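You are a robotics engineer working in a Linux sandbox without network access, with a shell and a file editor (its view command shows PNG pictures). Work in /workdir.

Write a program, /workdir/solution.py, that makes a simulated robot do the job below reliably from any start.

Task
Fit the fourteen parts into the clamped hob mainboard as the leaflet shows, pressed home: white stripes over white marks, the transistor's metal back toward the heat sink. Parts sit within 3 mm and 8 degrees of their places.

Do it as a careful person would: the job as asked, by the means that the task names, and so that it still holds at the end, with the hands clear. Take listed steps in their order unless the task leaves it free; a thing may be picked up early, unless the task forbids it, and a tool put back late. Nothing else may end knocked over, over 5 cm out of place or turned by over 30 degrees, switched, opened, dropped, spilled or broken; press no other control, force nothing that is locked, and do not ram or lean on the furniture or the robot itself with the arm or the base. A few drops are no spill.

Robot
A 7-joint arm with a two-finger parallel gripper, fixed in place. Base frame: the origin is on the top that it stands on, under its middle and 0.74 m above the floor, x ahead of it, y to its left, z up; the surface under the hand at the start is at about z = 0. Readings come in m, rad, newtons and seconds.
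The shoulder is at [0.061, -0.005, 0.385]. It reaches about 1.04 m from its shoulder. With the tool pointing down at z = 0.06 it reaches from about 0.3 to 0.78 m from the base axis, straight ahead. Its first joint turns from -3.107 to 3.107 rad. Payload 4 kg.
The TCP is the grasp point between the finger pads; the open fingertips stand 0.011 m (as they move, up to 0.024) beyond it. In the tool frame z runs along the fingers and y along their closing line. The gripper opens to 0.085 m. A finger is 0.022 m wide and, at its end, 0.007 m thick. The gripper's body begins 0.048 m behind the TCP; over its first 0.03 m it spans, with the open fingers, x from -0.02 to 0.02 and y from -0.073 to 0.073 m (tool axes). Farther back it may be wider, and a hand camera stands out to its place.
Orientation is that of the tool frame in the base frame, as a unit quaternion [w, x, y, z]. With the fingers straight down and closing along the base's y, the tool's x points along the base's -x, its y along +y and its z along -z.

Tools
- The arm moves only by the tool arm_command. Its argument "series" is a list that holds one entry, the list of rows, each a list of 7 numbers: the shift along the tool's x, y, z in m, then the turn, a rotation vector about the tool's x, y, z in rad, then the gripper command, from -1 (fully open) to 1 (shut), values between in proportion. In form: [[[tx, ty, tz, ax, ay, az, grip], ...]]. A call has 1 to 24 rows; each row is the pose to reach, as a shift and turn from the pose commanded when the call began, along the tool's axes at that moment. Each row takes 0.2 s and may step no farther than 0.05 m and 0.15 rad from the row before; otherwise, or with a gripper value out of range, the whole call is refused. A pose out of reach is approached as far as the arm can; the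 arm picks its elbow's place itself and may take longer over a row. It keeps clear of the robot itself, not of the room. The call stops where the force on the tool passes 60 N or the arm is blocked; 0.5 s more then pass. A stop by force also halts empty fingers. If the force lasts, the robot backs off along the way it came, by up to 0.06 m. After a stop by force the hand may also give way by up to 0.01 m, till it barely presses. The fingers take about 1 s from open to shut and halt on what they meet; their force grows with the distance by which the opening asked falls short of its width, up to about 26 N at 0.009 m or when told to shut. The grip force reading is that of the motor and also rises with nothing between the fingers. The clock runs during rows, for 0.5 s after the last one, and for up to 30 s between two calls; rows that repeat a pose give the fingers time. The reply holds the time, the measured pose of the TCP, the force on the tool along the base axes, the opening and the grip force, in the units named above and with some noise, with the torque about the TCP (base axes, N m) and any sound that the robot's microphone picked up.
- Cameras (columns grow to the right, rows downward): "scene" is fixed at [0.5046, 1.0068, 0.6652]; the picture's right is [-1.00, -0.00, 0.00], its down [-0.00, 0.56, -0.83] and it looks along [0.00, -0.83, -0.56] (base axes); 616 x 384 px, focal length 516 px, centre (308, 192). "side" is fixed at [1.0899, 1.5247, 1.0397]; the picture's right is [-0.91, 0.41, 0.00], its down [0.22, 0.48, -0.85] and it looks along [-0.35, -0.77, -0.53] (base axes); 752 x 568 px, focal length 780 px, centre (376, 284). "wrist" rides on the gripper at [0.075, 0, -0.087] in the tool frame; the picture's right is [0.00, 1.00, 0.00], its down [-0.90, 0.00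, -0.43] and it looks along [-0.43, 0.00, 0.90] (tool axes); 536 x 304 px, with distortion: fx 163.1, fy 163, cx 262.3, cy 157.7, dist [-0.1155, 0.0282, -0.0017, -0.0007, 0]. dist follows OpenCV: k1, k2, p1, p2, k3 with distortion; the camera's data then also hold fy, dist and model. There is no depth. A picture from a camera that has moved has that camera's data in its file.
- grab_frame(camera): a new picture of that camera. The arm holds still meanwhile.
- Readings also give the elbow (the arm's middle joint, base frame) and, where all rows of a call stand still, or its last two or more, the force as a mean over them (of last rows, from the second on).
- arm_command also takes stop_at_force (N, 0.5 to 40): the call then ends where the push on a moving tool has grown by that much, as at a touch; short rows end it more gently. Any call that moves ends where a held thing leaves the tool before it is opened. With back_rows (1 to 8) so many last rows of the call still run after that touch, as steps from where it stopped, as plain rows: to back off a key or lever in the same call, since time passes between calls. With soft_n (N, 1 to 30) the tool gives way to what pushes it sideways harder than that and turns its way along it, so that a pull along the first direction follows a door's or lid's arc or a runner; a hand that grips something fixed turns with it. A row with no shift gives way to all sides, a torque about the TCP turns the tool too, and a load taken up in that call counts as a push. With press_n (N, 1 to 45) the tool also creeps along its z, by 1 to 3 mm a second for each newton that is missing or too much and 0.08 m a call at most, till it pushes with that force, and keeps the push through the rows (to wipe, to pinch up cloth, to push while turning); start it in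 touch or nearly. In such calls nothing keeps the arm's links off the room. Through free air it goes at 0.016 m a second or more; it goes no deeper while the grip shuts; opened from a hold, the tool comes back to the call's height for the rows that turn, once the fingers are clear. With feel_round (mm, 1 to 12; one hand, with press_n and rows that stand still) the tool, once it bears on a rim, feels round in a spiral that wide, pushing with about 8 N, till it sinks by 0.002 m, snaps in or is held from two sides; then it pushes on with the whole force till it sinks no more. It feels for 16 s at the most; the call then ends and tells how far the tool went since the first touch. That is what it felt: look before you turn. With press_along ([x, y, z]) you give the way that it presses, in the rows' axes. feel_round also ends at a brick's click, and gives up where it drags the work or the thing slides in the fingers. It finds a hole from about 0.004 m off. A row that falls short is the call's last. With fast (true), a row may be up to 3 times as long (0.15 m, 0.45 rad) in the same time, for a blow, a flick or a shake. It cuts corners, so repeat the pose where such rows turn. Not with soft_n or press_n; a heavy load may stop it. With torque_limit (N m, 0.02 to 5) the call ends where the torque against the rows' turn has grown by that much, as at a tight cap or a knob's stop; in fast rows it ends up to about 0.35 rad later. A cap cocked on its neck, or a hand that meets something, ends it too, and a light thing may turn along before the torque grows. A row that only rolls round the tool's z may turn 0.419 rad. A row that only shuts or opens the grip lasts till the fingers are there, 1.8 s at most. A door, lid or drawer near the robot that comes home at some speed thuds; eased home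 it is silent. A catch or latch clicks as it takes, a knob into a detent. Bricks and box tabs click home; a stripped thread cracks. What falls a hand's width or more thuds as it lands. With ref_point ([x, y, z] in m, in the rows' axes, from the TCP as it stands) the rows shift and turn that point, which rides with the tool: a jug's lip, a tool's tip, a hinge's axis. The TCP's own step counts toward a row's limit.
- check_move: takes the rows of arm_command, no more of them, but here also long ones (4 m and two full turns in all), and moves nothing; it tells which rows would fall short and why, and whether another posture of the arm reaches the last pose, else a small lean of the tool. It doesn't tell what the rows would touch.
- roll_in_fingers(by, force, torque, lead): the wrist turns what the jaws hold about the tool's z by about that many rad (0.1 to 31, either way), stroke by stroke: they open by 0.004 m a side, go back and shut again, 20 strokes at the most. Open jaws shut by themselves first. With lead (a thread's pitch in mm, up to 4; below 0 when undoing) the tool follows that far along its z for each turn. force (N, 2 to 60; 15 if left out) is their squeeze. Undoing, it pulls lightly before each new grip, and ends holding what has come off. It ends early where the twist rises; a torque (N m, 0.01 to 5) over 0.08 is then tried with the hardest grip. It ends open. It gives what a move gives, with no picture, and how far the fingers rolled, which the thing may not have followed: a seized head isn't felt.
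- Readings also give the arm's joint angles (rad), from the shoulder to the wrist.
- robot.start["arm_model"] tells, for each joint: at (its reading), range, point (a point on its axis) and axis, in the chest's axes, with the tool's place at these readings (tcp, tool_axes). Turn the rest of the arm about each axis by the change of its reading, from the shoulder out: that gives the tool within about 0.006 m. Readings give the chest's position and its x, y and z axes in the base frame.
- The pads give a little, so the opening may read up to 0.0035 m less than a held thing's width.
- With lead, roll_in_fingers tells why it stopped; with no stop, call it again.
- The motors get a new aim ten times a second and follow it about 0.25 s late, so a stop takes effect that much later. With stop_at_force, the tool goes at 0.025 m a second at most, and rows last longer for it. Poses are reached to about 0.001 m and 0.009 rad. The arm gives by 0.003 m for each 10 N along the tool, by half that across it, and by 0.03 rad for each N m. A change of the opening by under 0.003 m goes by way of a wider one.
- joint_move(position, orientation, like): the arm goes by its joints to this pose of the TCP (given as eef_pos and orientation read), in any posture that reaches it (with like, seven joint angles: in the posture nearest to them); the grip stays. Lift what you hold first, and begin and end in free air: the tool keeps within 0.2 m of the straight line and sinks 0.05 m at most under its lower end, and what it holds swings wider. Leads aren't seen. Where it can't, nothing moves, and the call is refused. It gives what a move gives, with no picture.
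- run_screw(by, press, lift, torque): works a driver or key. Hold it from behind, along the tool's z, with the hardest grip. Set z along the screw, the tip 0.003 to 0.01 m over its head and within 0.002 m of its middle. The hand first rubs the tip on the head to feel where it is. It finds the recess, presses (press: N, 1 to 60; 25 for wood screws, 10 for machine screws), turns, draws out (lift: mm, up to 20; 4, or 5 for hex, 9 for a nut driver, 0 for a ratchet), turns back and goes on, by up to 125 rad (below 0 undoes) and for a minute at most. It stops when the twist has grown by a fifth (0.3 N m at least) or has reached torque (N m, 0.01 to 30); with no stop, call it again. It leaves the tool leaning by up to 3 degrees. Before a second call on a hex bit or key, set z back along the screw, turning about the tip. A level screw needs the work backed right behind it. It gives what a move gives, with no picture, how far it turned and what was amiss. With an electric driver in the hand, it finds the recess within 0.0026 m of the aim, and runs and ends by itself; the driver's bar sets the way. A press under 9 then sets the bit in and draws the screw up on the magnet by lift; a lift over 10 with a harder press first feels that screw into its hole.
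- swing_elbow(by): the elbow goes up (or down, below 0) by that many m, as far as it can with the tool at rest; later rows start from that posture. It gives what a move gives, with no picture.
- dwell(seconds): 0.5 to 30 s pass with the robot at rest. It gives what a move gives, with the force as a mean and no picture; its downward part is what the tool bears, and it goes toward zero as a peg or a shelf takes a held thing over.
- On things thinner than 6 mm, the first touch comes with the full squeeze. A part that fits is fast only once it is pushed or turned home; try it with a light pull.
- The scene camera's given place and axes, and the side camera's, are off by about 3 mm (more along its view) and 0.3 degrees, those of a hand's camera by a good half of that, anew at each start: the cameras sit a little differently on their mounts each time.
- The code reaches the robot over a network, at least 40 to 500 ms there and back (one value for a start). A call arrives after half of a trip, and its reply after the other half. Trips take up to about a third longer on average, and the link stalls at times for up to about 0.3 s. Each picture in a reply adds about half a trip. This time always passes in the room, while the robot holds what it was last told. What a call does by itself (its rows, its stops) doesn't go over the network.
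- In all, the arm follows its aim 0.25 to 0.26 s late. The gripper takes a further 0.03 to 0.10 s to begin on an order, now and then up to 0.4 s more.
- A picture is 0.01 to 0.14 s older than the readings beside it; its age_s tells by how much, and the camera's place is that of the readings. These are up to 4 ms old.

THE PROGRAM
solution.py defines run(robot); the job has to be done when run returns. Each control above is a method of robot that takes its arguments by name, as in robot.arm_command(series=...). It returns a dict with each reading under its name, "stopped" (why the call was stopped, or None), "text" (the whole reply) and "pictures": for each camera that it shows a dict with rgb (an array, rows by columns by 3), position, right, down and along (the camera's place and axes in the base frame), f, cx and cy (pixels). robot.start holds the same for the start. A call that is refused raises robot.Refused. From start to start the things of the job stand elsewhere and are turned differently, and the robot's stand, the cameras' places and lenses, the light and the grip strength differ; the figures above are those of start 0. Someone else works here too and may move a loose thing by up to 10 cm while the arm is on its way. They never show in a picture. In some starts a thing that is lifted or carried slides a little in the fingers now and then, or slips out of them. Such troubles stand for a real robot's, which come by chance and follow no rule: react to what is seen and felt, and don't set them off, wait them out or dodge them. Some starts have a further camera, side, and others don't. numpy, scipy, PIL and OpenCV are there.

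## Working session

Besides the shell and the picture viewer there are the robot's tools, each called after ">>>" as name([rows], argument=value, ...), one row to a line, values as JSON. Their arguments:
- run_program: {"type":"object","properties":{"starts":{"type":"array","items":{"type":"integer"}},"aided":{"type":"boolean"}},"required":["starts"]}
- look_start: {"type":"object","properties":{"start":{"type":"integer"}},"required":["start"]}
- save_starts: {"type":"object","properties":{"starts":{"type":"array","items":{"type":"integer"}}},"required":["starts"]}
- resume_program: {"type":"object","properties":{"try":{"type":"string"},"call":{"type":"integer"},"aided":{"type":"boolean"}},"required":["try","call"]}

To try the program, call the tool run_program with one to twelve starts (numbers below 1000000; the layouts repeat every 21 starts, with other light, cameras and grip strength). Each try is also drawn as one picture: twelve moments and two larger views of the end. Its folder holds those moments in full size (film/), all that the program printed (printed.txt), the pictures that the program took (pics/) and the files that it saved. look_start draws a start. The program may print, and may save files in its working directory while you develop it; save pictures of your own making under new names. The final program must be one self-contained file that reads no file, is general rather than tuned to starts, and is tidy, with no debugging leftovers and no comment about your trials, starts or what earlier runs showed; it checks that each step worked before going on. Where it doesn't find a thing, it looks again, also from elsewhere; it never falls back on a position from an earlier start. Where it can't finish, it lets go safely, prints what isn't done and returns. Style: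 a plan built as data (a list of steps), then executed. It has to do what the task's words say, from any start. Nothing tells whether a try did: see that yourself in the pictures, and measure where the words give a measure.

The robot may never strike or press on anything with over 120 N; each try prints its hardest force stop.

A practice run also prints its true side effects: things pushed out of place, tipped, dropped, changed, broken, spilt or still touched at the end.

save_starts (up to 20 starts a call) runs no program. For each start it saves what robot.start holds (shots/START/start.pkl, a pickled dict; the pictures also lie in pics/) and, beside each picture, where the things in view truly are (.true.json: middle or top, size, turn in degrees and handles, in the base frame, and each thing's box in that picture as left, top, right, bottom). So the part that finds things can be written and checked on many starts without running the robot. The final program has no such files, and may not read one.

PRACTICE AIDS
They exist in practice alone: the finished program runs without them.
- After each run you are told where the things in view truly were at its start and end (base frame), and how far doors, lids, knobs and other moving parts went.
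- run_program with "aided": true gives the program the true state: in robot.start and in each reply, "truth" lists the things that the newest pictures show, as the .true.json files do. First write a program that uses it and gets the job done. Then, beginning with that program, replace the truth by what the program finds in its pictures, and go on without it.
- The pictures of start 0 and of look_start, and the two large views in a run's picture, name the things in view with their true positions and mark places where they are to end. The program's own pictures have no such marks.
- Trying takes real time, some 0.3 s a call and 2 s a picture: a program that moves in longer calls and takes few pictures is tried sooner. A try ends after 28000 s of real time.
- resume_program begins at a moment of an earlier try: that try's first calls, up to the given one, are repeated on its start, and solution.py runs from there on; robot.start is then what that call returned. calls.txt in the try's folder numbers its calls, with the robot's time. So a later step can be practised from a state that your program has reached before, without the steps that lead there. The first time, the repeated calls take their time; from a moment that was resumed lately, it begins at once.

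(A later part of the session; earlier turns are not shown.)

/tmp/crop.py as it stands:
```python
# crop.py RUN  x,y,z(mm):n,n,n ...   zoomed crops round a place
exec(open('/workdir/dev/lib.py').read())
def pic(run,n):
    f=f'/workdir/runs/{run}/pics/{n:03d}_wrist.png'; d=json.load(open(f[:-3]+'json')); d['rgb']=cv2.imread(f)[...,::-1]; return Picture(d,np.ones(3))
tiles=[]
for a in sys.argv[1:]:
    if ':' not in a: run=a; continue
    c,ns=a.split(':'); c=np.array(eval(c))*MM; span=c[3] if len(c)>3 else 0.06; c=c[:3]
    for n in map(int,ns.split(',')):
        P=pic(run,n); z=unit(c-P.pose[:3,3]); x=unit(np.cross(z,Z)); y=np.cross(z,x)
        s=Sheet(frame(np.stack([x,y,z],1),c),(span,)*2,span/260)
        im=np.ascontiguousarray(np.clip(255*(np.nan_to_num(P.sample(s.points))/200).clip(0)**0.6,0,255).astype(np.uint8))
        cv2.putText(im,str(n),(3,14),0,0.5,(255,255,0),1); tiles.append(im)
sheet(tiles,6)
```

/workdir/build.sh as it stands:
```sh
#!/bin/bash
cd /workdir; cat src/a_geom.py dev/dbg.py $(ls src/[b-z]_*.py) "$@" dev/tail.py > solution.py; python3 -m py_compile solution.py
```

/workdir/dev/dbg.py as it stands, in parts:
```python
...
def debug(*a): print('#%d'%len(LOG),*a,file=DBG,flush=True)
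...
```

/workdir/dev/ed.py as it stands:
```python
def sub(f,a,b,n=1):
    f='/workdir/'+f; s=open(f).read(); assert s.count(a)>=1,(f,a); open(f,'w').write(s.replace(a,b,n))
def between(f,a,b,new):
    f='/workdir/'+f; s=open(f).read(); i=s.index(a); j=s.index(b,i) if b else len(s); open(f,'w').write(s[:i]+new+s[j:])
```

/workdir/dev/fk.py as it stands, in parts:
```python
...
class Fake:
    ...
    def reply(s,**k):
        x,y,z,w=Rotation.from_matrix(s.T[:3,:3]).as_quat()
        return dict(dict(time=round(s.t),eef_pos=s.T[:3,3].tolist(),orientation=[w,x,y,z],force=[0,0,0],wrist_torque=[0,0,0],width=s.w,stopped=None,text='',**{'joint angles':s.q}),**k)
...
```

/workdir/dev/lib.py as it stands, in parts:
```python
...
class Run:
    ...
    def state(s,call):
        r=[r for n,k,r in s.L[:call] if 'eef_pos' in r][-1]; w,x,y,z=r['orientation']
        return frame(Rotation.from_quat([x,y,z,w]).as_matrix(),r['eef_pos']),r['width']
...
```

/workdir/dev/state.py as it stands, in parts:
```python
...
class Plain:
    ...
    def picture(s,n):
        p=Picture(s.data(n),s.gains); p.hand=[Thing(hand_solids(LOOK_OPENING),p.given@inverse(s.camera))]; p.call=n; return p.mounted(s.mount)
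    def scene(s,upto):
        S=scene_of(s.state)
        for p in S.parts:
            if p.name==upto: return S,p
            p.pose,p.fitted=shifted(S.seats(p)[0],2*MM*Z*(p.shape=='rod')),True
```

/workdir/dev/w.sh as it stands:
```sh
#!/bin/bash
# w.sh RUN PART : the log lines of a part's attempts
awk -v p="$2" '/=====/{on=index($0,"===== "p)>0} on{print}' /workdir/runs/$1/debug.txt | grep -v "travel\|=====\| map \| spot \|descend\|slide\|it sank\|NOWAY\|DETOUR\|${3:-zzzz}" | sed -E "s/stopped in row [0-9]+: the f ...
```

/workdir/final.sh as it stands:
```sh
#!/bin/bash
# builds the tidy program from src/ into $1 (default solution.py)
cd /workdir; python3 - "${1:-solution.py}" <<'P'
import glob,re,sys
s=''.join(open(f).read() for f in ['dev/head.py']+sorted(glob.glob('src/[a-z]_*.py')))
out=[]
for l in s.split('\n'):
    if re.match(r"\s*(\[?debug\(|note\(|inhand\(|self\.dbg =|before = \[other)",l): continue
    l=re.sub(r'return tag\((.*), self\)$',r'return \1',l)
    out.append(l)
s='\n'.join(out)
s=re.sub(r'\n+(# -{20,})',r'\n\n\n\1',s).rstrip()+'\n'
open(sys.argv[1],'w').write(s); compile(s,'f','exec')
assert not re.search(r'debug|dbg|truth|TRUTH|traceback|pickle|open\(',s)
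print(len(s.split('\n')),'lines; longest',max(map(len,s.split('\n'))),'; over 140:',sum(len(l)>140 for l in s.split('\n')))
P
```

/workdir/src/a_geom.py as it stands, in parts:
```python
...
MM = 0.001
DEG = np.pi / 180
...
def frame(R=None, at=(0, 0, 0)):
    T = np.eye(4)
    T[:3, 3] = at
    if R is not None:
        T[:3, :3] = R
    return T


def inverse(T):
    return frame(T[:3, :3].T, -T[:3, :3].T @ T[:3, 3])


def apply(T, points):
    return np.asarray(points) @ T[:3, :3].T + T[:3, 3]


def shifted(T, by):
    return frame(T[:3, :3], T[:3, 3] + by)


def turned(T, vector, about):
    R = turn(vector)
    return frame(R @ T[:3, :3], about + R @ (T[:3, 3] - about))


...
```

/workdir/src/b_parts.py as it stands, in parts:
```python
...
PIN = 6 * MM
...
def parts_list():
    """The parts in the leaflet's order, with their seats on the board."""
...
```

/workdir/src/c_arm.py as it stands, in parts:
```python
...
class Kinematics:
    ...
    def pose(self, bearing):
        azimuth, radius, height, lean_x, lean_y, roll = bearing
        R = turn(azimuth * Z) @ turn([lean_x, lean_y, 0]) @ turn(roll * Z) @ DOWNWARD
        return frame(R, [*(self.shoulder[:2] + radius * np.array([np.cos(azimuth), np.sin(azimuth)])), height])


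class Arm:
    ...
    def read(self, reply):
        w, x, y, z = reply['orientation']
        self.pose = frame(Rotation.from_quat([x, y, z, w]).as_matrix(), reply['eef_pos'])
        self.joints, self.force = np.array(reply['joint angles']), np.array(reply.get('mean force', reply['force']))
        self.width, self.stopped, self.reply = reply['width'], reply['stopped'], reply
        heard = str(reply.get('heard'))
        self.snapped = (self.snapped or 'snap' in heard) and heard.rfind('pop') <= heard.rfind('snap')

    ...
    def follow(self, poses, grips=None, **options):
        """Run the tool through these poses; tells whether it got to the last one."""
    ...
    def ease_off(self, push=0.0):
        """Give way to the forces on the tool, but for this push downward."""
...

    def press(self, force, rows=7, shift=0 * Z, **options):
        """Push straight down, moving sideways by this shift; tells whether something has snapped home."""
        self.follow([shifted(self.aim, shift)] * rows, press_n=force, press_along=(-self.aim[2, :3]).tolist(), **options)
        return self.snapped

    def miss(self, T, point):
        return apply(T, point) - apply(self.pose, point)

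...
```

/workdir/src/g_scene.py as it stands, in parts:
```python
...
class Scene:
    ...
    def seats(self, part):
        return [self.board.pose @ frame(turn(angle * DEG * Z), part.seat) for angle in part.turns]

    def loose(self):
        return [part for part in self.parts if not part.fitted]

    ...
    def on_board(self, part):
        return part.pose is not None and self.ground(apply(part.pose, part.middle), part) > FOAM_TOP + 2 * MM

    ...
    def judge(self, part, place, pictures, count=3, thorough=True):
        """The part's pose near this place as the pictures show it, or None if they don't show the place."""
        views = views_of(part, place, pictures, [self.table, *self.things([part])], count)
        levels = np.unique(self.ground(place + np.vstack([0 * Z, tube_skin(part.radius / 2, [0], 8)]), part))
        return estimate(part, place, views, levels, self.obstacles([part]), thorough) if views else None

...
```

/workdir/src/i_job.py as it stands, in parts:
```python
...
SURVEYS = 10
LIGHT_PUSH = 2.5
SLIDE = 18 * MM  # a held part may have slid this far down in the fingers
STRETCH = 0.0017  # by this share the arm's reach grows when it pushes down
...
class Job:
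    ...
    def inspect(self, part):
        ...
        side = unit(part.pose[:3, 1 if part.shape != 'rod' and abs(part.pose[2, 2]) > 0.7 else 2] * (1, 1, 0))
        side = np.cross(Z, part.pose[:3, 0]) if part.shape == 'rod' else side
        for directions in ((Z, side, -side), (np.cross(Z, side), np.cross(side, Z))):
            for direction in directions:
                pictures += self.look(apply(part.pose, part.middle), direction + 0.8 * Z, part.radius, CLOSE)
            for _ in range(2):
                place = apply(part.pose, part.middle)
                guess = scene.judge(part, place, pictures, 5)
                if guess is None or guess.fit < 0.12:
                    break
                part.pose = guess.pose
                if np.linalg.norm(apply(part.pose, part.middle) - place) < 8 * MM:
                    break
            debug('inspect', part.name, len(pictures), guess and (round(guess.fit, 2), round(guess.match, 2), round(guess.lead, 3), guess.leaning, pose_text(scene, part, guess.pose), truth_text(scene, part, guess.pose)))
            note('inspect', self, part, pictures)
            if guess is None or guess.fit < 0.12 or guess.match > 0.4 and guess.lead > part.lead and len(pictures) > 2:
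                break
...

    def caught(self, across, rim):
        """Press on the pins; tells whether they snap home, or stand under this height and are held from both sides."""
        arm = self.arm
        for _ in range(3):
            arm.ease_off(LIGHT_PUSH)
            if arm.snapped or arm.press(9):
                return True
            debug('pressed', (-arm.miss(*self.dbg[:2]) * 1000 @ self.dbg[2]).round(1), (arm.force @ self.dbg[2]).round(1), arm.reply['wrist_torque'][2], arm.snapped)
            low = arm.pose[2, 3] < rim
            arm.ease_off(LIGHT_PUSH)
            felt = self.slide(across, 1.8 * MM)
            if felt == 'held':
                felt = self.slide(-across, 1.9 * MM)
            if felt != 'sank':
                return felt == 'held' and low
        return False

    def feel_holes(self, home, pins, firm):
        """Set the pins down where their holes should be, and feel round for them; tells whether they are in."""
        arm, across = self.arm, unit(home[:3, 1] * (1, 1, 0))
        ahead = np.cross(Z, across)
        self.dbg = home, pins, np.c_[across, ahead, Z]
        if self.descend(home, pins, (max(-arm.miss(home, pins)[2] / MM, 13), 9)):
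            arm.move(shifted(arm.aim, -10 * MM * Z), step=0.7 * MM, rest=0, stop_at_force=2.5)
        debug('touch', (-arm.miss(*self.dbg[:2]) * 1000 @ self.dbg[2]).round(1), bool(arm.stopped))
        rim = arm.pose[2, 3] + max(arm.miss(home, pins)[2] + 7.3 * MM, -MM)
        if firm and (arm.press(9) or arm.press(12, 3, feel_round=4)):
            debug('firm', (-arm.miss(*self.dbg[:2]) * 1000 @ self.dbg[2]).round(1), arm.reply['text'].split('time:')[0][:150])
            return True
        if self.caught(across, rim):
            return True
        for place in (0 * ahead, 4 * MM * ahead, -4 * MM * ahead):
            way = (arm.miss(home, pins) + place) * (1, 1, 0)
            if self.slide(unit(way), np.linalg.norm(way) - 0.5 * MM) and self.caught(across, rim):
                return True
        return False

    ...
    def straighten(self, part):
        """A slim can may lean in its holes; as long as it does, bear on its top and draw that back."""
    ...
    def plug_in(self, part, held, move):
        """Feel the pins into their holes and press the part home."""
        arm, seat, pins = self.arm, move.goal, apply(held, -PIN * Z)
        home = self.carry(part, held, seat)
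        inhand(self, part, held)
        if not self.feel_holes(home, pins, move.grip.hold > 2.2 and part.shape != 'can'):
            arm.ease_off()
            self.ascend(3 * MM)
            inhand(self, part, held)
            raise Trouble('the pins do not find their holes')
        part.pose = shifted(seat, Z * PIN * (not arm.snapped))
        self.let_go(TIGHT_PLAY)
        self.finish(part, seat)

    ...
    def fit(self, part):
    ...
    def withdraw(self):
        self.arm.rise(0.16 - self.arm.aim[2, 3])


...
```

```bash
cd /workdir && cat > /tmp/e.py <<'E'
exec(open('dev/ed.py').read())
sub('src/c_arm.py','''    def press(self, force, rows=7, shift=0 * Z, **options):
        """Push straight down, moving sideways by this shift; tells whether something has snapped home."""
        self.follow([shifted(self.aim, shift)] * rows, press_n=force, press_along=(-self.aim[2, :3]).tolist(), **options)
''','''    def press(self, force, rows=7, shift=0 * Z, spin=0.0, pivot=0 * Z, **options):
        """Push straight down, with this shift and this spin about a point of the tool; tells whether something has snapped home."""
        aim = shifted(turned(self.aim, spin * Z, apply(self.aim, pivot)), shift)
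        self.follow([aim] * rows, press_n=force, press_along=(-self.aim[2, :3]).tolist(), **options)
''',1)
sub('src/i_job.py','''    def caught(self, across, rim):
        """Press on the pins; tells whether they snap home, or stand under this height and are held from both sides."""
        arm = self.arm
        for _ in range(3):
            arm.ease_off(LIGHT_PUSH)
            if arm.snapped or arm.press(9):
''','''    def untwist(self, pins):
        """Pins that meet their holes a little askew jam there; turn with the twist that they give. Tells whether they snap home."""
        arm, before = self.arm, 0.0
        for _ in range(5):
            twist = (arm.reply['wrist_torque'] - np.cross(arm.pose[:3, :3] @ pins, arm.reply['force']))[2]
            debug('  twist', round(twist, 3), (-arm.miss(*self.dbg[:2]) * 1000 @ self.dbg[2]).round(1), arm.snapped)
            if arm.snapped or abs(twist) < 0.045 or twist * before < 0:
                break
            arm.press(9, spin=2 * DEG * np.sign(twist), pivot=pins)
            before = twist
        return arm.snapped

    def caught(self, part, pins, across, rim):
        """Press on the pins; tells whether they snap home, or stand under this height and are held from both sides."""
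        arm = self.arm
        for _ in range(3):
            arm.ease_off(LIGHT_PUSH)
            if arm.snapped or arm.press(9) or part.shape == 'can' and self.untwist(pins):
''',1)
sub('src/i_job.py','def feel_holes(self, home, pins, firm):','def feel_holes(self, part, home, pins, firm):',1)
sub('src/i_job.py','self.caught(across, rim)','self.caught(part, pins, across, rim)',2)
sub('src/i_job.py','self.feel_holes(home, pins,','self.feel_holes(part, home, pins,',1)
E
python3 /tmp/e.py; cat > /tmp/body3.py <<'E'
ATTEMPTS=6
def body(job):
    for part in job.scene.loose():
        try: job.fit(part)
        except Trouble as t: debug('NOT DONE',t)
    for part in job.scene.parts:
        if part.slim: job.straighten(part)
    job.withdraw()
E
./build.sh /tmp/res_head.py /tmp/body3.py; grep -n "def turned" -A5 src/a_geom.py
```

```text
51:def turned(T, vector, about):
52-    R = turn(vector)
53-    return frame(R @ T[:3, :3], about + R @ (T[:3, 3] - about))
54-
55-
56-def gap(A, B):
```

>>> resume_program(try="029_start126", call=516, aided=true)

```text
start 126: the program ran to its end; ended at 1620 s after 231 calls; force stops 0; side effects: none; picture: runs/033_start126/film.png
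truly, at the start (base frame, m): heat sink middle [0.75, 0.443, 0.019], turned -2.0 degrees; power transistor middle [0.759, 0.297, 0.022], turned -135.0 degrees; rectifier module middle [0.315, -0.071, 0.021], turned -117.0 degrees; ring choke middle [0.38, 0.096, 0.008], turned 129.0 degrees; black film capacitor middle [0.691, 0.064, 0.009], turned -149.0 degrees; control card middle [0.35, -0.112, 0.025], turned -117.0 degrees; grey film capacitor middle [0.552, 0.288, 0.01], turned 153.0 degrees; small transformer middle [0.611, -0.029, 0.014], turned -173.0 degrees; ceramic fuse middle [0.352, -0.276, 0.003], turned 44.0 degrees; yellow film capacitor middle [0.75, 0.113, 0.007], turned 43.0 degrees; white relay middle [0.461, -0.117, 0.008], turned -28.0 degrees; blue can capacitor middle [0.654, -0.007, 0.007], turned 160.0 degrees; purple can capacitor middle [0.642, 0.364, 0.006], turned 105.0 degrees; buzzer middle [0.525, -0.108, 0.01], turned 159.0 degrees; pink parts block middle [0.313, -0.076, 0.012], turned -117.0 degrees; leaflet middle [0.728, -0.115, 0.133], turned -134.0 degrees
truly, at the end (base frame, m): heat sink middle [0.608, 0.079, 0.033], turned 45.0 degrees; power transistor middle [0.613, 0.111, 0.028], turned -135.0 degrees; rectifier module middle [0.58, 0.078, 0.027], turned -135.0 degrees; ring choke middle [0.551, 0.023, 0.035], turned 45.0 degrees; black film capacitor middle [0.512, -0.017, 0.031], turned -135.0 degrees; control card middle [0.576, 0.115, 0.031], turned -135.0 degrees; grey film capacitor middle [0.525, 0.055, 0.032], turned 45.0 degrees; small transformer middle [0.484, 0.014, 0.028], turned 45.0 degrees; ceramic fuse middle [0.568, 0.158, 0.027], turned 45.0 degrees; yellow film capacitor middle [0.533, 0.123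, 0.028], turned 45.0 degrees; white relay middle [0.506, 0.096, 0.026], turned 45.0 degrees; blue can capacitor middle [0.484, 0.073, 0.03], turned -135.0 degrees; purple can capacitor middle [0.464, 0.054, 0.027], turned -135.0 degrees; buzzer middle [0.444, 0.033, 0.024], turned -135.0 degrees; pink parts block middle [0.312, -0.077, 0.012], turned -117.0 degrees; pink parts block middle [0.715, 0.253, 0.007], turned -135.0 degrees
cpu 27 wall 150 calls 231
```

```bash
cd /workdir && dev/w.sh 033_start126 "" "hover\|shut" | cut -c1-170
```

```text
#11inspect buzzer 3 (0.43,0.55,0.043,False,at [194.6,73.6,8] up [0.7,0.72,0] yaw 105,ERR [-0.3,-0.4,0] dyaw 180 tilt 89/90)
#11move buzzer plug_in 7.7 1.2 0.016 0.004 [[-0.7,0.7,0],[-0.4,-0.5,-0.8]] at [93,-42,27] up [0,0,1] yaw 180
#24inhand buzzer [-0.6 0.3 -1. ] dyaw 3 tilt 3 toolz [ 0. 0.6 -0.8] match 0.191
#27touch [-0.3 -0.7 8. ] True
#30twist -0.087 [-0.2 -0.8 6.3] False
#31twist -0.019 [ 0.3 -0.2 4. ] False
#31pressed [ 0.3 -0.2 4. ] [ 1.4 -0.5 7.3] -0.04 False
#48top touch [0.6 0.1 3. ] True 0
#49top press 10 [ 0.5 0.2 -0.1] [-0.33 -0.8 7.94] True
#58inspect purple can 3 (0.66,0.91,0.129,False,at [-284.3,-133.9,6] up [0.09,1,0] yaw -119,ERR [0.3,-0.6,0] dyaw 0 tilt 89/90)
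#58move purple can set_down 8.5 4.1 0.012 0.004 [[-1,0.1,0],[-0.1,-1,0]] at [-15,-135,6] up [0.09,1,0] yaw -50
#70down [ 0.152 -0.642 -0.2 ] [-0.1 -0.3 1.3] touch
#79inspect purple can 3 (0.65,0.83,0.12,False,at [-14.5,-134.3,6] up [0.04,1,0] yaw -50,ERR [-0.2,-0.1,0] dyaw 0 tilt 89/90)
#79move purple can plug_in 8.4 1.8 0.012 0.004 [[-1,0,0],[0,-0.6,-0.8]] at [64,-42,30.5] up [0,0,1] yaw 0
#91inhand purple can [-0.4 0. -0.3] dyaw -2 tilt 0 toolz [ 0. 0.6 -0.8] match 0.322
#94touch [ 0.3 -1.4 8.4] True
#97twist 0.044 [ 0.1 -2.1 7.8] False
#97pressed [ 0.1 -2.1 7.8] [-0.8 0.9 8. ] 0.06 False
#109twist 0.058 [ 1.8 -0.5 7.3] False
#110twist -0.015 [ 1.1 -0.6 5.2] False
#110pressed [ 1.1 -0.6 5.2] [-0.9 0.3 7.8] 0.01 False
#128top touch [-1. -0.4 2.8] True 0
#129top press 10 [-0.8 -0.4 -0.2] [-1.81 -0.01 8.59] True
#141inspect blue can 3 (0.61,0.73,0.113,False,at [-24.8,136.2,7.5] up [0.05,-1,0] yaw -64,ERR [-0.3,-0.3,0.5] dyaw 0 tilt 89/90)
#141move blue can set_down 8.4 4.1 0.015 0.004 [[1,0,0],[0,1,0]] at [15,-135,7.5] up [0.05,-1,0] yaw 167
#154down [ 1.259 -0.463 0.4 ] [ 0.7 0.5 -0.3] touch
#165inspect blue can 3 (0.59,0.79,0.087,False,at [15,-132.8,7.5] up [0.07,-1,0] yaw 167,ERR [-0.1,-0.6,0.5] dyaw 0 tilt 89/90)
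#165move blue can plug_in 7.7 1.6 0.015 0.004 [[1,0.1,0],[0,0.6,-0.8]] at [36,-42,32.6] up [0,0,1] yaw 0
#180inhand blue can [0.4 1.8 0.6] dyaw 4 tilt 3 toolz [-0. 0.6 -0.8] match 0.166
#183touch [-0.4 -0.7 5.4] True
#185twist -0.007 [-0.5 -0.8 5.1] False
#185pressed [-0.5 -0.8 5.1] [ 0.6 -1. 7.6] -0.02 False
#207twist -0.084 [-0.2 -1.6 5. ] False
#208twist -0.085 [-0.4 -1.7 3.6] False
#209twist -0.04 [-0.5 -1.4 -0.4] True
#222LEAN purple can -1 ERR [-0.1,-0.9,0.5] dyaw 0 tilt 0/0
#230LEAN blue can 1 ERR [-0.3,-0.1,-0.4] dyaw 0 tilt 0/0
```

```bash
cd /workdir && python3 /tmp/crop.py 029_start133 82,-172,27,80:635,638,642,649,655,657,662,665,669,672,674,677; cat /tmp/b1.py; grep -n "def mistaken" -B2 -A22 src/g_scene.py; grep -n "def judge" -A25 src/g_scene.py; grep -n "def spot" -A45 src/g_scene.py
```

```text
exec(open('/workdir/dev/state.py').read())
tiles=[]
for run,items in (('029_start133',[((588,592,596),(-135,-396,8)),((635,638,642),(87,-190,33)),((635,638,642),(82,-174,28)),((665,669,672),(82,-174,28)),((733,737,741),(82,-174,28))]),('029_start126',[])):
    R=Plain(run)
    for ns,place in items:
        S,part=R.scene('buzzer'); part.handled=True; part.pose=frame(at=np.array(place)*MM-part.middle); pics=[R.picture(n) for n in ns]
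        g=S.judge(part,np.array(place)*MM,pics,5)
        print(ns,g and (round(g.fit,2),round(g.match,2),round(g.lead,3),g.leaning,pose_text(S,part,g.pose)))
        tiles+=[overlay(p,part,g.pose) for p in pics]
sheet(tiles,6)
187-        self.foreign = [box for box in self.foreign if np.linalg.norm((box[0] - part.pose)[:2, 3]) > part.radius + 0.015]
188-
189:    def mistaken(self, part, guess, pictures):
190-        """Tells whether another loose part explains the pictures clearly better than this guess; it is then put there."""
191-        place, part.pose = apply(guess.pose, part.middle), None
192-        for other in self.loose():
193-            if other is not part and 0.6 < other.radius / part.radius < 1.7:
194-                rival = self.judge(other, place, pictures, thorough=False)
195-                if rival and rival.match > max(guess.match + 0.1, 0.4) and rival.merit > max(guess.merit, 0.25) \
196-                        and np.linalg.norm(apply(rival.pose, other.middle) - place) < 0.6 * other.radius:
197-                    other.pose = rival.pose
198-                    return True
199-        part.pose = guess.pose
200-        return False
201-
202-    def find_clutter(self, pictures):
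203-        """Box in whatever else stands about: columns that look strange and that no picture sees through."""
204-        sheet, sights = Sheet(self.floor(), WORKPLACE, 5 * MM), []
205-        for picture in pictures:
206-            depth, paints = picture.render([self.table, *self.things()])
207-            strange = np.uint8(backdrop(picture.rgb, paints) < 1)
208-            plain = 1 - cv2.dilate(strange | np.uint8(paints == 'any'), np.ones((4, 4)))
209-            sights.append((picture, depth * plain, cv2.dilate(cv2.erode(strange, np.ones((2, 2))), np.ones((5, 5)))))
210-        ground = self.ground(sheet.points)
211-        known = Obstacles([box for thing in self.things(self.foams) for box in thing.boxes()])
114:    def judge(self, part, place, pictures, count=3, thorough=True):
115-        """The part's pose near this place as the pictures show it, or None if they don't show the place."""
116-        views = views_of(part, place, pictures, [self.table, *self.things([part])], count)
117-        levels = np.unique(self.ground(place + np.vstack([0 * Z, tube_skin(part.radius / 2, [0], 8)]), part))
118-        return estimate(part, place, views, levels, self.obstacles([part]), thorough) if views else None
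119-
120-    def match(self, part, pose, pictures):
121-        """How well the pictures agree with the part at this pose, or None if they don't show it."""
122-        views = views_of(part, apply(pose, part.middle), pictures, [self.table, *self.things([part])], 3)
123-        tallies = [view.tally(pose[None], view.shown(pose, part.fine)) for view in views]
124-        return sum((value * cover).sum() for value, cover in tallies) / (sum(cover.sum() for _, cover in tallies) + 1) if views else None
125-
126-    def lean(self, part, pictures):
127-        """The angle by which the fitted part leans along its row of pins, or None if the pictures don't show it."""
128-        views = views_of(part, apply(part.pose, part.middle), pictures, [self.table, *self.things([part])], 3)
129-        angles = np.arange(-16, 17) * DEG
130-        poses = np.array([part.pose @ turned(frame(), angle * Y, -PIN * Z) for angle in angles])
131-        scores = sum(np.einsum('kn,kn->k', *view.tally(poses, view.shown(part.pose, part.fine))) for view in views)
132-        return angles[np.argmax(scores)] if np.ptp(scores) else None
133-
134-    def spot(self, pictures, parts, least=0.1, around=None, span=WORKPLACE, rises=(5,)):
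135-        """Give a rough pose to those of these parts that the pictures show where nothing known stands."""
136-        sheet = Sheet(self.floor() if around is None else frame(at=around * (1, 1, 0)), span, 2.5 * MM)
137-        ground = self.ground(sheet.points)
138-        points = np.vstack([np.dstack([sheet.points[..., :2], ground + rise * MM]) for rise in rises])
139-        shares, total = dict.fromkeys(PAINTS, 0), np.full(points.shape[:2], 3, np.float32)
134:    def spot(self, pictures, parts, least=0.1, around=None, span=WORKPLACE, rises=(5,)):
135-        """Give a rough pose to those of these parts that the pictures show where nothing known stands."""
136-        sheet = Sheet(self.floor() if around is None else frame(at=around * (1, 1, 0)), span, 2.5 * MM)
137-        ground = self.ground(sheet.points)
138-        points = np.vstack([np.dstack([sheet.points[..., :2], ground + rise * MM]) for rise in rises])
139-        shares, total = dict.fromkeys(PAINTS, 0), np.full(points.shape[:2], 3, np.float32)
140-        for picture in pictures:
141-            depth, paints = picture.render([self.table, *self.things()])
142-            rays = picture.pose[:3, 3] - points
143-            distance = np.linalg.norm(rays, axis=-1)
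144-            weight = np.float32((picture.sample(points, depth * (paints != 'any')) > distance - 5 * MM) * rays[..., 2] / distance ** 3)
145-            for paint, purity in purities(picture.rgb, backdrop(picture.rgb, paints)).items():
146-                shares[paint] += weight * np.nan_to_num(picture.sample(points, purity))
147-            total += weight
148-        layers = points.reshape(-1, *ground.shape, 3)
149-        near = 1 / (1 + (np.maximum(np.linalg.norm(layers[0] - self.board.pose[:3, 3], axis=-1) - 0.4, 0) / 0.1) ** 2)
150-        room = Obstacles([box for thing in self.tall for box in thing.boxes()]).distances(layers[0].reshape(-1, 3)).min(0)
151-        near *= np.clip(room.reshape(ground.shape) / (12 * MM), 0, 1)
152-        in_foam = cv2.erode(np.uint8(np.abs(ground - FOAM_TOP) < MM), np.ones((11, 11)))
153-        for part in sorted(parts, key=lambda part: SEARCH_ORDER.index(part.name)):
154-            prior = near * (1 + 1.5 * in_foam * (part.name in COME_IN_FOAM and not part.handled))
155-            for place in part.missed:
156-                prior = prior * np.where(np.linalg.norm((layers[0] - place)[..., :2], axis=-1) < part.radius + 5 * MM, 0.4, 1)
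157-            evidence = sum(shares[paint] for paint in part.telling) / total
158-            self.pick_out(part, pictures, sheet, layers, evidence.reshape(-1, *ground.shape), prior, least * part.plainness)
159-
160-    def pick_out(self, part, pictures, sheet, layers, evidence, prior, least):
161-        """Put the part on that patch of its colour which it fits best; the evidence is given at layers of points."""
162-        inner, outer = np.prod(np.sort(part.size)[1:]) ** 0.5 / 4 / sheet.cell, 1.3 * part.radius / sheet.cell
163-        votes = prior * [cv2.GaussianBlur(layer, (0, 0), inner) - cv2.GaussianBlur(layer, (0, 0), outer) for layer in evidence]
164-        heights, votes = votes.argmax(0), votes.max(0)
165-        for other in self.loose():
166-            if other.pose is not None:
167-                cells = sheet.cells(apply(inverse(sheet.pose) @ other.pose, other.hull))
168-                cv2.fillConvexPoly(votes, cv2.convexHull(np.int32(cells.round())), 0)
169-        cells = [cell for vote, cell in sheet.peaks(votes, part.radius + 5 * MM, 7) if vote > max(least / 2, 0.3 * votes.max())]
170-        if part.lost_at is not None:
171-            cells.append(np.unravel_index(np.linalg.norm(sheet.points - part.lost_at, axis=-1).argmin(), votes.shape)[::-1])
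172-        found = []
173-        for x, y in cells:
174-            place = layers[heights[y, x], y, x]
175-            place = np.r_[place[:2], max(place[2], layers[0, y, x, 2] - 5 * MM + part.size.min() / 2)]
176-            foreign = Obstacles(self.foreign).distances(place[None]).min(initial=1) < 3 * MM
177-            guess = None if foreign and part.confirmed or not votes[y, x] else self.judge(part, place, pictures, thorough=False)
178-            if guess and guess.fit > least and guess.match > 2 * least - 0.3:
179-                found.append((prior[y, x] * guess.merit * (0.4 if foreign else 1), guess, votes[y, x]))
```

View /workdir/v/a.png

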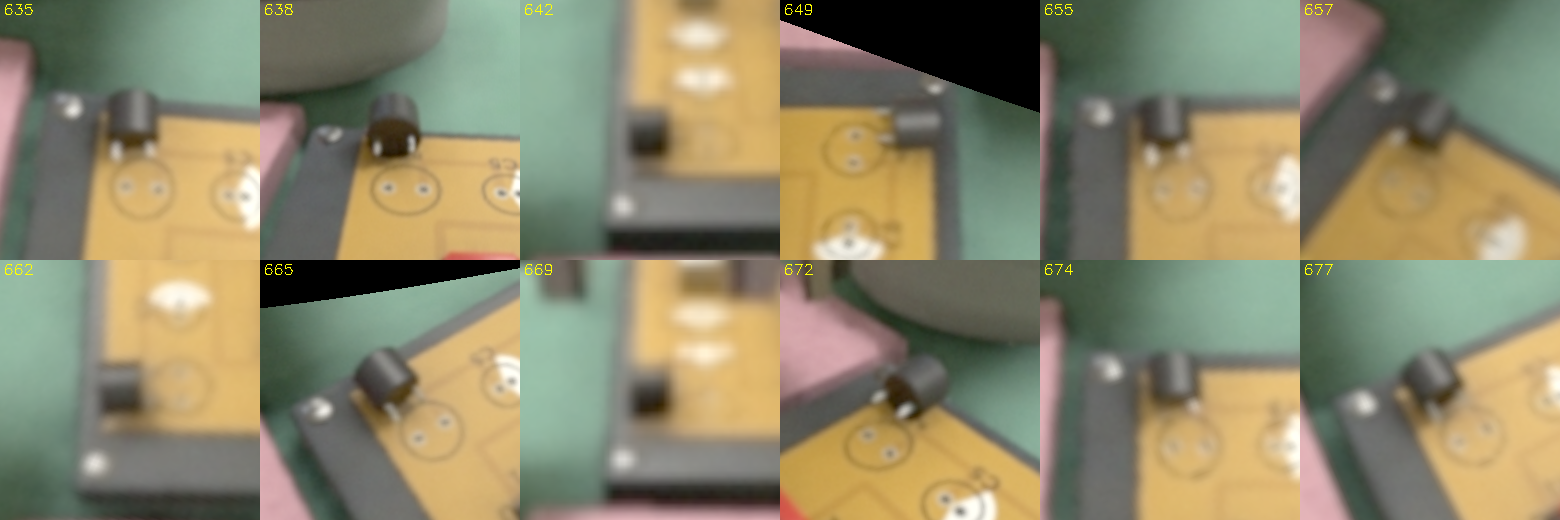

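```bash
cd /workdir && grep -n "def on_board" -A4 src/g_scene.py; cat > /tmp/e.py <<'E'
exec(open('dev/ed.py').read())
sub('src/i_job.py','''        if guess is None or min(guess.fit, guess.match) < 0.21 * part.plainness \\
''','''        least = part.plainness * (0.13 if part.handled and scene.on_board(part) else 0.21)  # the dark holder gives little contrast
        if guess is None or min(guess.fit, guess.match) < least \\
''',1)
E
python3 /tmp/e.py; cat > /tmp/body5.py <<'E'
ATTEMPTS=5
def body(job):
    part=job.scene.loose()[0]; part.pose=shifted(job.scene.seats(part)[0],Z*PIN)
    try: job.fit(part)
    except Trouble as t: debug('NOT DONE',t)
    job.withdraw()
E
./build.sh /tmp/res_head.py /tmp/body5.py
```

```text
57:    def on_board(self, part):
58-        return part.pose is not None and self.ground(apply(part.pose, part.middle), part) > FOAM_TOP + 2 * MM
59-
60-    def in_foam(self, part):
61-        """Tells whether the part stands with its pins in a foam block."""
```

>>> resume_program(try="029_start133", call=576, aided=true)

```text
start 133: the program ran to its end; ended at 1602 s after 90 calls; force stops 0; side effects: none; picture: runs/034_start133/film.png
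truly, at the start (base frame, m): heat sink middle [0.46, -0.337, 0.014], turned -175.0 degrees; power transistor middle [0.497, -0.227, 0.022], turned 180.0 degrees; rectifier module middle [-0.049, -0.208, 0.021], turned 178.0 degrees; ring choke middle [0.51, -0.448, 0.008], turned -163.0 degrees; black film capacitor middle [-0.23, -0.315, 0.009], turned 84.0 degrees; control card middle [-0.071, -0.257, 0.025], turned 178.0 degrees; grey film capacitor middle [0.25, -0.132, 0.01], turned 98.0 degrees; small transformer middle [0.328, -0.266, 0.015], turned 80.0 degrees; ceramic fuse middle [-0.157, -0.32, 0.003], turned -128.0 degrees; yellow film capacitor middle [0.297, -0.043, 0.007], turned 121.0 degrees; white relay middle [0.093, -0.369, 0.008], turned 126.0 degrees; blue can capacitor middle [-0.088, -0.466, 0.007], turned 115.0 degrees; purple can capacitor middle [0.31, -0.346, 0.006], turned -16.0 degrees; buzzer middle [-0.026, -0.317, 0.01], turned -37.0 degrees; pink parts block middle [0.435, -0.227, 0.007], turned 180.0 degrees; leaflet middle [0.191, -0.497, 0.133], turned -180.0 degrees
truly, at the end (base frame, m): heat sink middle [0.236, -0.274, 0.033], turned 0.0 degrees; power transistor middle [0.262, -0.255, 0.028], turned -180.0 degrees; rectifier module middle [0.216, -0.255, 0.027], turned 180.0 degrees; ring choke middle [0.156, -0.274, 0.035], turned 180.0 degrees; black film capacitor middle [0.1, -0.274, 0.031], turned 180.0 degrees; control card middle [0.238, -0.226, 0.031], turned 180.0 degrees; grey film capacitor middle [0.16, -0.232, 0.032], turned 0.0 degrees; small transformer middle [0.102, -0.232, 0.028], turned 180.0 degrees; ceramic fuse middle [0.262, -0.19, 0.027], turned 0.0 degrees; yellow film capacitor middle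 [0.214, -0.19, 0.028], turned 180.0 degrees; white relay middle [0.176, -0.19, 0.025], turned 0.0 degrees; blue can capacitor middle [-0.088, -0.466, 0.007], turned 115.0 degrees; purple can capacitor middle [0.31, -0.346, 0.006], turned -16.0 degrees; buzzer middle [0.087, -0.19, 0.024], turned 0.0 degrees; pink parts block middle [-0.054, -0.208, 0.012], turned 178.0 degrees; leaflet middle [0.191, -0.497, 0.133], turned -180.0 degrees
buzzer: it has been moved; trying again
cpu 26 wall 83 calls 90
```

```bash
cd /workdir && dev/w.sh 034_start133 "" "hover\|shut" | cut -c1-170
```

```text
#5NO VIEW [ 0.086 -0.189 0.033 ] [0.001 1. 0.8 ]
#5inspect buzzer 2 (0.14,0.24,0.073,False,at [98,-61.2,28] up [0.05,1,0] yaw 7,ERR [0.1,0.9,0] dyaw 183 tilt 89/90)
#11inspect buzzer 4 (0.15,0.24,0.063,False,at [98,-61.3,28.1] up [0.07,1,0] yaw 7,ERR [0.2,1,0.1] dyaw 183 tilt 89/90)
#11move buzzer set_down 6.1 2.9 0.016 0.004 [[1,-0.1,0],[-0.1,-0.9,0.5]] at [285,135,8] up [0.07,1,0] yaw -93
#14!! it has been moved 
#17NO VIEW [ 0.081 -0.17 0.028] [-0.132 0.991 0.8 ]
#20inspect buzzer 2 (0.19,0.26,0.001,False,at [98.1,-61.3,27.9] up [0.26,0.97,0] yaw 6,ERR [0,1,-0.1] dyaw 182 tilt 89/90)
#26inspect buzzer 4 (0.18,0.23,0.051,False,at [98,-61.4,27.9] up [0.16,-0.99,0] yaw -173,ERR [0.1,1.1,-0.1] dyaw 2 tilt 89/90)
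#26move buzzer set_down 6.1 2.9 0.016 0.004 [[-1,-0.2,0],[-0.1,0.9,0.5]] at [285,165,7.9] up [0.16,-0.99,0] yaw -80
#38down [-1.492 -0.150 0.056] [ 0.1 -0.2 1.1] touch
#48inspect buzzer 3 (0.51,0.58,0.07,False,at [285.4,164.3,7.9] up [0.09,1,0] yaw 98,ERR [0.1,0.1,-0.1] dyaw 180 tilt 89/90)
#48move buzzer plug_in 7.4 1.2 0.016 0.004 [[-1,0.1,0],[-0.1,-0.6,-0.8]] at [93,-42,27] up [0,0,1] yaw 0
#60inhand buzzer [-0.3 -0.5 -0.6] dyaw -5 tilt 1 toolz [ 0. 0.6 -0.8] match 0.579
#63touch [-0. 0.4 7.5] True
#66twist 0.08 [-0.4 0.3 6.2] False
#67twist 0.136 [-0.1 0.5 5.3] False
#68twist 0.087 [0.4 0.6 3.5] False
#69twist -0.078 [0.3 0.7 2.9] False
#69pressed [0.3 0.7 2.9] [ 1.2 -1.2 8.2] -0.1 False
#87top touch [-0.3 -0.5 2.9] True 26
#88top press 10 [-0.6 -0.6 -0.2] [-0.34 -0.55 8.01] True
```

```bash
cd /workdir && cat > /tmp/b2.py <<'E'
exec(open('/workdir/dev/state.py').read())
for run,sets in (('029_start133',[(635,638,642,649),(655,657,662,665)]),('029_start126',[(615,618,623,625),(675,679,682,685)])):
    R=Plain(run)
    for ns in sets:
        pics=[R.picture(n) for n in ns]; out=[]
        for uv in ((93,-42),(96,-60),(64,-42),(60,-64),(115,-25),(118,-45),(95,-20),(40,-66),(110,0)):
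            S,part=R.scene('buzzer'); place=apply(S.board.pose,np.r_[uv,9]*MM); part.handled=True; part.pose=frame(at=place-part.middle)
            g=S.judge(part,place,pics,5)
            out.append((uv,g and (round(g.fit,2),round(g.match,2),(apply(inverse(S.board.pose)@g.pose,part.middle)[:2]*1000).round().astype(int).tolist())))
        print(run,ns); print('   ',str(out).replace('np.float64','').replace('np.float32',''))
E
python3 /tmp/b2.py
```

```text
029_start133 (635, 638, 642, 649)
    [((93, -42), (0.19, 0.26, [98, -61])), ((96, -60), (0.18, 0.25, [98, -61])), ((64, -42), (0.0, -0.46, [21, -34])), ((60, -64), (0.18, 0.15, [97, -61])), ((115, -25), (0.14, 0.03, [99, -60])), ((118, -45), (0.16, 0.22, [98, -63])), ((95, -20), (0.17, 0.16, [98, -61])), ((40, -66), (0.03, -0.51, [38, -67])), ((110, 0), (0.02, -0.31, [113, -17]))]
029_start133 (655, 657, 662, 665)
    [((93, -42), (0.19, 0.25, [100, -59])), ((96, -60), (0.19, 0.27, [98, -61])), ((64, -42), (0.01, -0.46, [59, -40])), ((60, -64), (0.03, -0.5, [18, -68])), ((115, -25), (0.05, 0.11, [129, 11])), ((118, -45), (0.19, 0.28, [99, -61])), ((95, -20), (0.0, 0.21, [78, -1])), ((40, -66), (0.03, -0.45, [0, -64])), ((110, 0), (0.09, -0.07, [126, -1]))]
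029_start126 (615, 618, 623, 625)
    [((93, -42), (0.37, 0.53, [91, -61])), ((96, -60), (0.37, 0.53, [91, -61])), ((64, -42), (0.02, -0.41, [64, -43])), ((60, -64), (0.01, -0.43, [4, -70])), ((115, -25), (0.17, 0.03, [114, -26])), ((118, -45), (0.13, 0.0, [114, -44])), ((95, -20), (0.37, 0.49, [91, -61])), ((40, -66), (0.01, -0.11, [5, -38])), ((110, 0), (0.03, 0.07, [113, 21]))]
029_start126 (675, 679, 682, 685)
    [((93, -42), (0.33, 0.46, [93, -64])), ((96, -60), (0.33, 0.46, [93, -64])), ((64, -42), (0.02, -0.44, [65, -46])), ((60, -64), (0.0, 0.0, [57, -120])), ((115, -25), (0.18, 0.06, [114, -25])), ((118, -45), (0.14, 0.04, [114, -43])), ((95, -20), (0.34, 0.44, [93, -64])), ((40, -66), (0.01, 0.06, [5, -38])), ((110, 0), (0.04, -0.07, [114, 18]))]
```

```bash
cd /workdir && sed -i 's/for uv in .*:$/for uv in ((60,-82),(20,-82),(125,-82),(135,-60),(135,-30),(135,10)):/; s/np.r_\[uv,9\]/np.r_[uv,-12]/' /tmp/b2.py && python3 /tmp/b2.py; python3 - <<'E'
exec(open('/workdir/dev/lib.py').read())
print([(p.name,p.telling) for p in parts_list()])
E
```

```text
029_start133 (635, 638, 642, 649)
    [((60, -82), (0.0, 0.48, [63, -62])), ((20, -82), (0.0, 0.51, [19, -62])), ((125, -82), (0.0, 0.32, [119, -64])), ((135, -60), (0.0, 0.32, [119, -58])), ((135, -30), (0.0, 0.36, [119, -30])), ((135, 10), (0.0, 0.34, [119, 10]))]
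029_start133 (655, 657, 662, 665)
    [((60, -82), (0.0, 0.25, [59, -63])), ((20, -82), (0.0, 0.33, [21, -64])), ((125, -82), (0.1, 0.23, [122, -58])), ((135, -60), (0.18, 0.13, [129, -55])), ((135, -30), (0.08, 0.4, [120, -35])), ((135, 10), (0.12, 0.26, [121, -3]))]
029_start126 (615, 618, 623, 625)
    [((60, -82), (0.05, 0.06, [63, -66])), ((20, -82), (0.0, 0.21, [21, -65])), ((125, -82), (0.09, 0.13, [120, -66])), ((135, -60), (0.08, 0.25, [120, -60])), ((135, -30), (0.0, 0.12, [122, -29])), ((135, 10), (0.05, 0.21, [121, 10]))]
029_start126 (675, 679, 682, 685)
    [((60, -82), (0.0, 0.43, [30, -87])), ((20, -82), None), ((125, -82), (0.0, 0.2, [119, -62])), ((135, -60), (0.07, 0.22, [119, -60])), ((135, -30), (0.0, 0.22, [114, -29])), ((135, 10), (0.09, 0.15, [116, 7]))]
[('heat sink', ['metal']), ('transistor', ['black', 'metal']), ('rectifier', ['brown']), ('black capacitor', ['black']), ('ring choke', ['copper']), ('transformer', ['red']), ('grey capacitor', ['grey']), ('control card', ['green']), ('relay', ['white']), ('yellow capacitor', ['yellow']), ('fuse', ['white']), ('buzzer', ['black']), ('purple can', ['purple']), ('blue can', ['blue'])]
```

```bash
cd /workdir && cat > /tmp/e.py <<'E'
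exec(open('dev/ed.py').read())
sub('src/i_job.py','''        least = part.plainness * (0.13 if part.handled and scene.on_board(part) else 0.21)  # the dark holder gives little contrast
''','''        least = FAINT if part.handled and part.telling == ['black'] and scene.on_board(part) else 0.21 * part.plainness
''',1)
sub('src/i_job.py','guess.fit < 0.12','guess.fit < FAINT',2)
sub('src/i_job.py','''LIGHT_PUSH = 2.5
''','''FAINT = 0.1  # a black part may fit the pictures no better than this against the board's dark holder
LIGHT_PUSH = 2.5
''',1)
E
python3 /tmp/e.py; cp -r src old/src15; ./final.sh && cp solution.py old/final_035.py && diff old/final_029.py solution.py; python3 -m pyflakes solution.py 2>/dev/null
```

```text
2283 lines; longest 139 ; over 140: 0
492,494c492,495
<     def press(self, force, rows=7, shift=0 * Z, **options):
<         """Push straight down, moving sideways by this shift; tells whether something has snapped home."""
<         self.follow([shifted(self.aim, shift)] * rows, press_n=force, press_along=(-self.aim[2, :3]).tolist(), **options)
---
>     def press(self, force, rows=7, shift=0 * Z, spin=0.0, pivot=0 * Z, **options):
>         """Push straight down, with this shift and this spin about a point of the tool; tells whether something has snapped home."""
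>         aim = shifted(turned(self.aim, spin * Z, apply(self.aim, pivot)), shift)
>         self.follow([aim] * rows, press_n=force, press_along=(-self.aim[2, :3]).tolist(), **options)
1735a1737
> FAINT = 0.1  # a black part may fit the pictures no better than this against the board's dark holder
1924c1926
<                 if guess is None or guess.fit < 0.12:
---
>                 if guess is None or guess.fit < FAINT:
1929c1931
<             if guess is None or guess.fit < 0.12 or guess.match > 0.4 and guess.lead > part.lead and len(pictures) > 2:
---
>             if guess is None or guess.fit < FAINT or guess.match > 0.4 and guess.lead > part.lead and len(pictures) > 2:
1933c1935,1936
<         if guess is None or min(guess.fit, guess.match) < 0.21 * part.plainness \
---
>         least = FAINT if part.handled and part.telling == ['black'] and scene.on_board(part) else 0.21 * part.plainness
>         if guess is None or min(guess.fit, guess.match) < least \
2041c2044,2055
<     def caught(self, across, rim):
---
>     def untwist(self, pins):
>         """Pins that meet their holes a little askew jam there; turn with the twist that they give. Tells whether they snap home."""
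>         arm, before = self.arm, 0.0
>         for _ in range(5):
>             twist = (arm.reply['wrist_torque'] - np.cross(arm.pose[:3, :3] @ pins, arm.reply['force']))[2]
>             if arm.snapped or abs(twist) < 0.045 or twist * before < 0:
>                 break
>             arm.press(9, spin=2 * DEG * np.sign(twist), pivot=pins)
>             before = twist
>         return arm.snapped
> 
>     def caught(self, part, pins, across, rim):
2046c2060
<             if arm.snapped or arm.press(9):
---
>             if arm.snapped or arm.press(9) or part.shape == 'can' and self.untwist(pins):
2057c2071
<     def feel_holes(self, home, pins, firm):
---
>     def feel_holes(self, part, home, pins, firm):
2066c2080
<         if self.caught(across, rim):
---
>         if self.caught(part, pins, across, rim):
2070c2084
<             if self.slide(unit(way), np.linalg.norm(way) - 0.5 * MM) and self.caught(across, rim):
---
>             if self.slide(unit(way), np.linalg.norm(way) - 0.5 * MM) and self.caught(part, pins, across, rim):
2122c2136
<         if not self.feel_holes(home, pins, move.grip.hold > 2.2 and part.shape != 'can'):
---
>         if not self.feel_holes(part, home, pins, move.grip.hold > 2.2 and part.shape != 'can'):
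```

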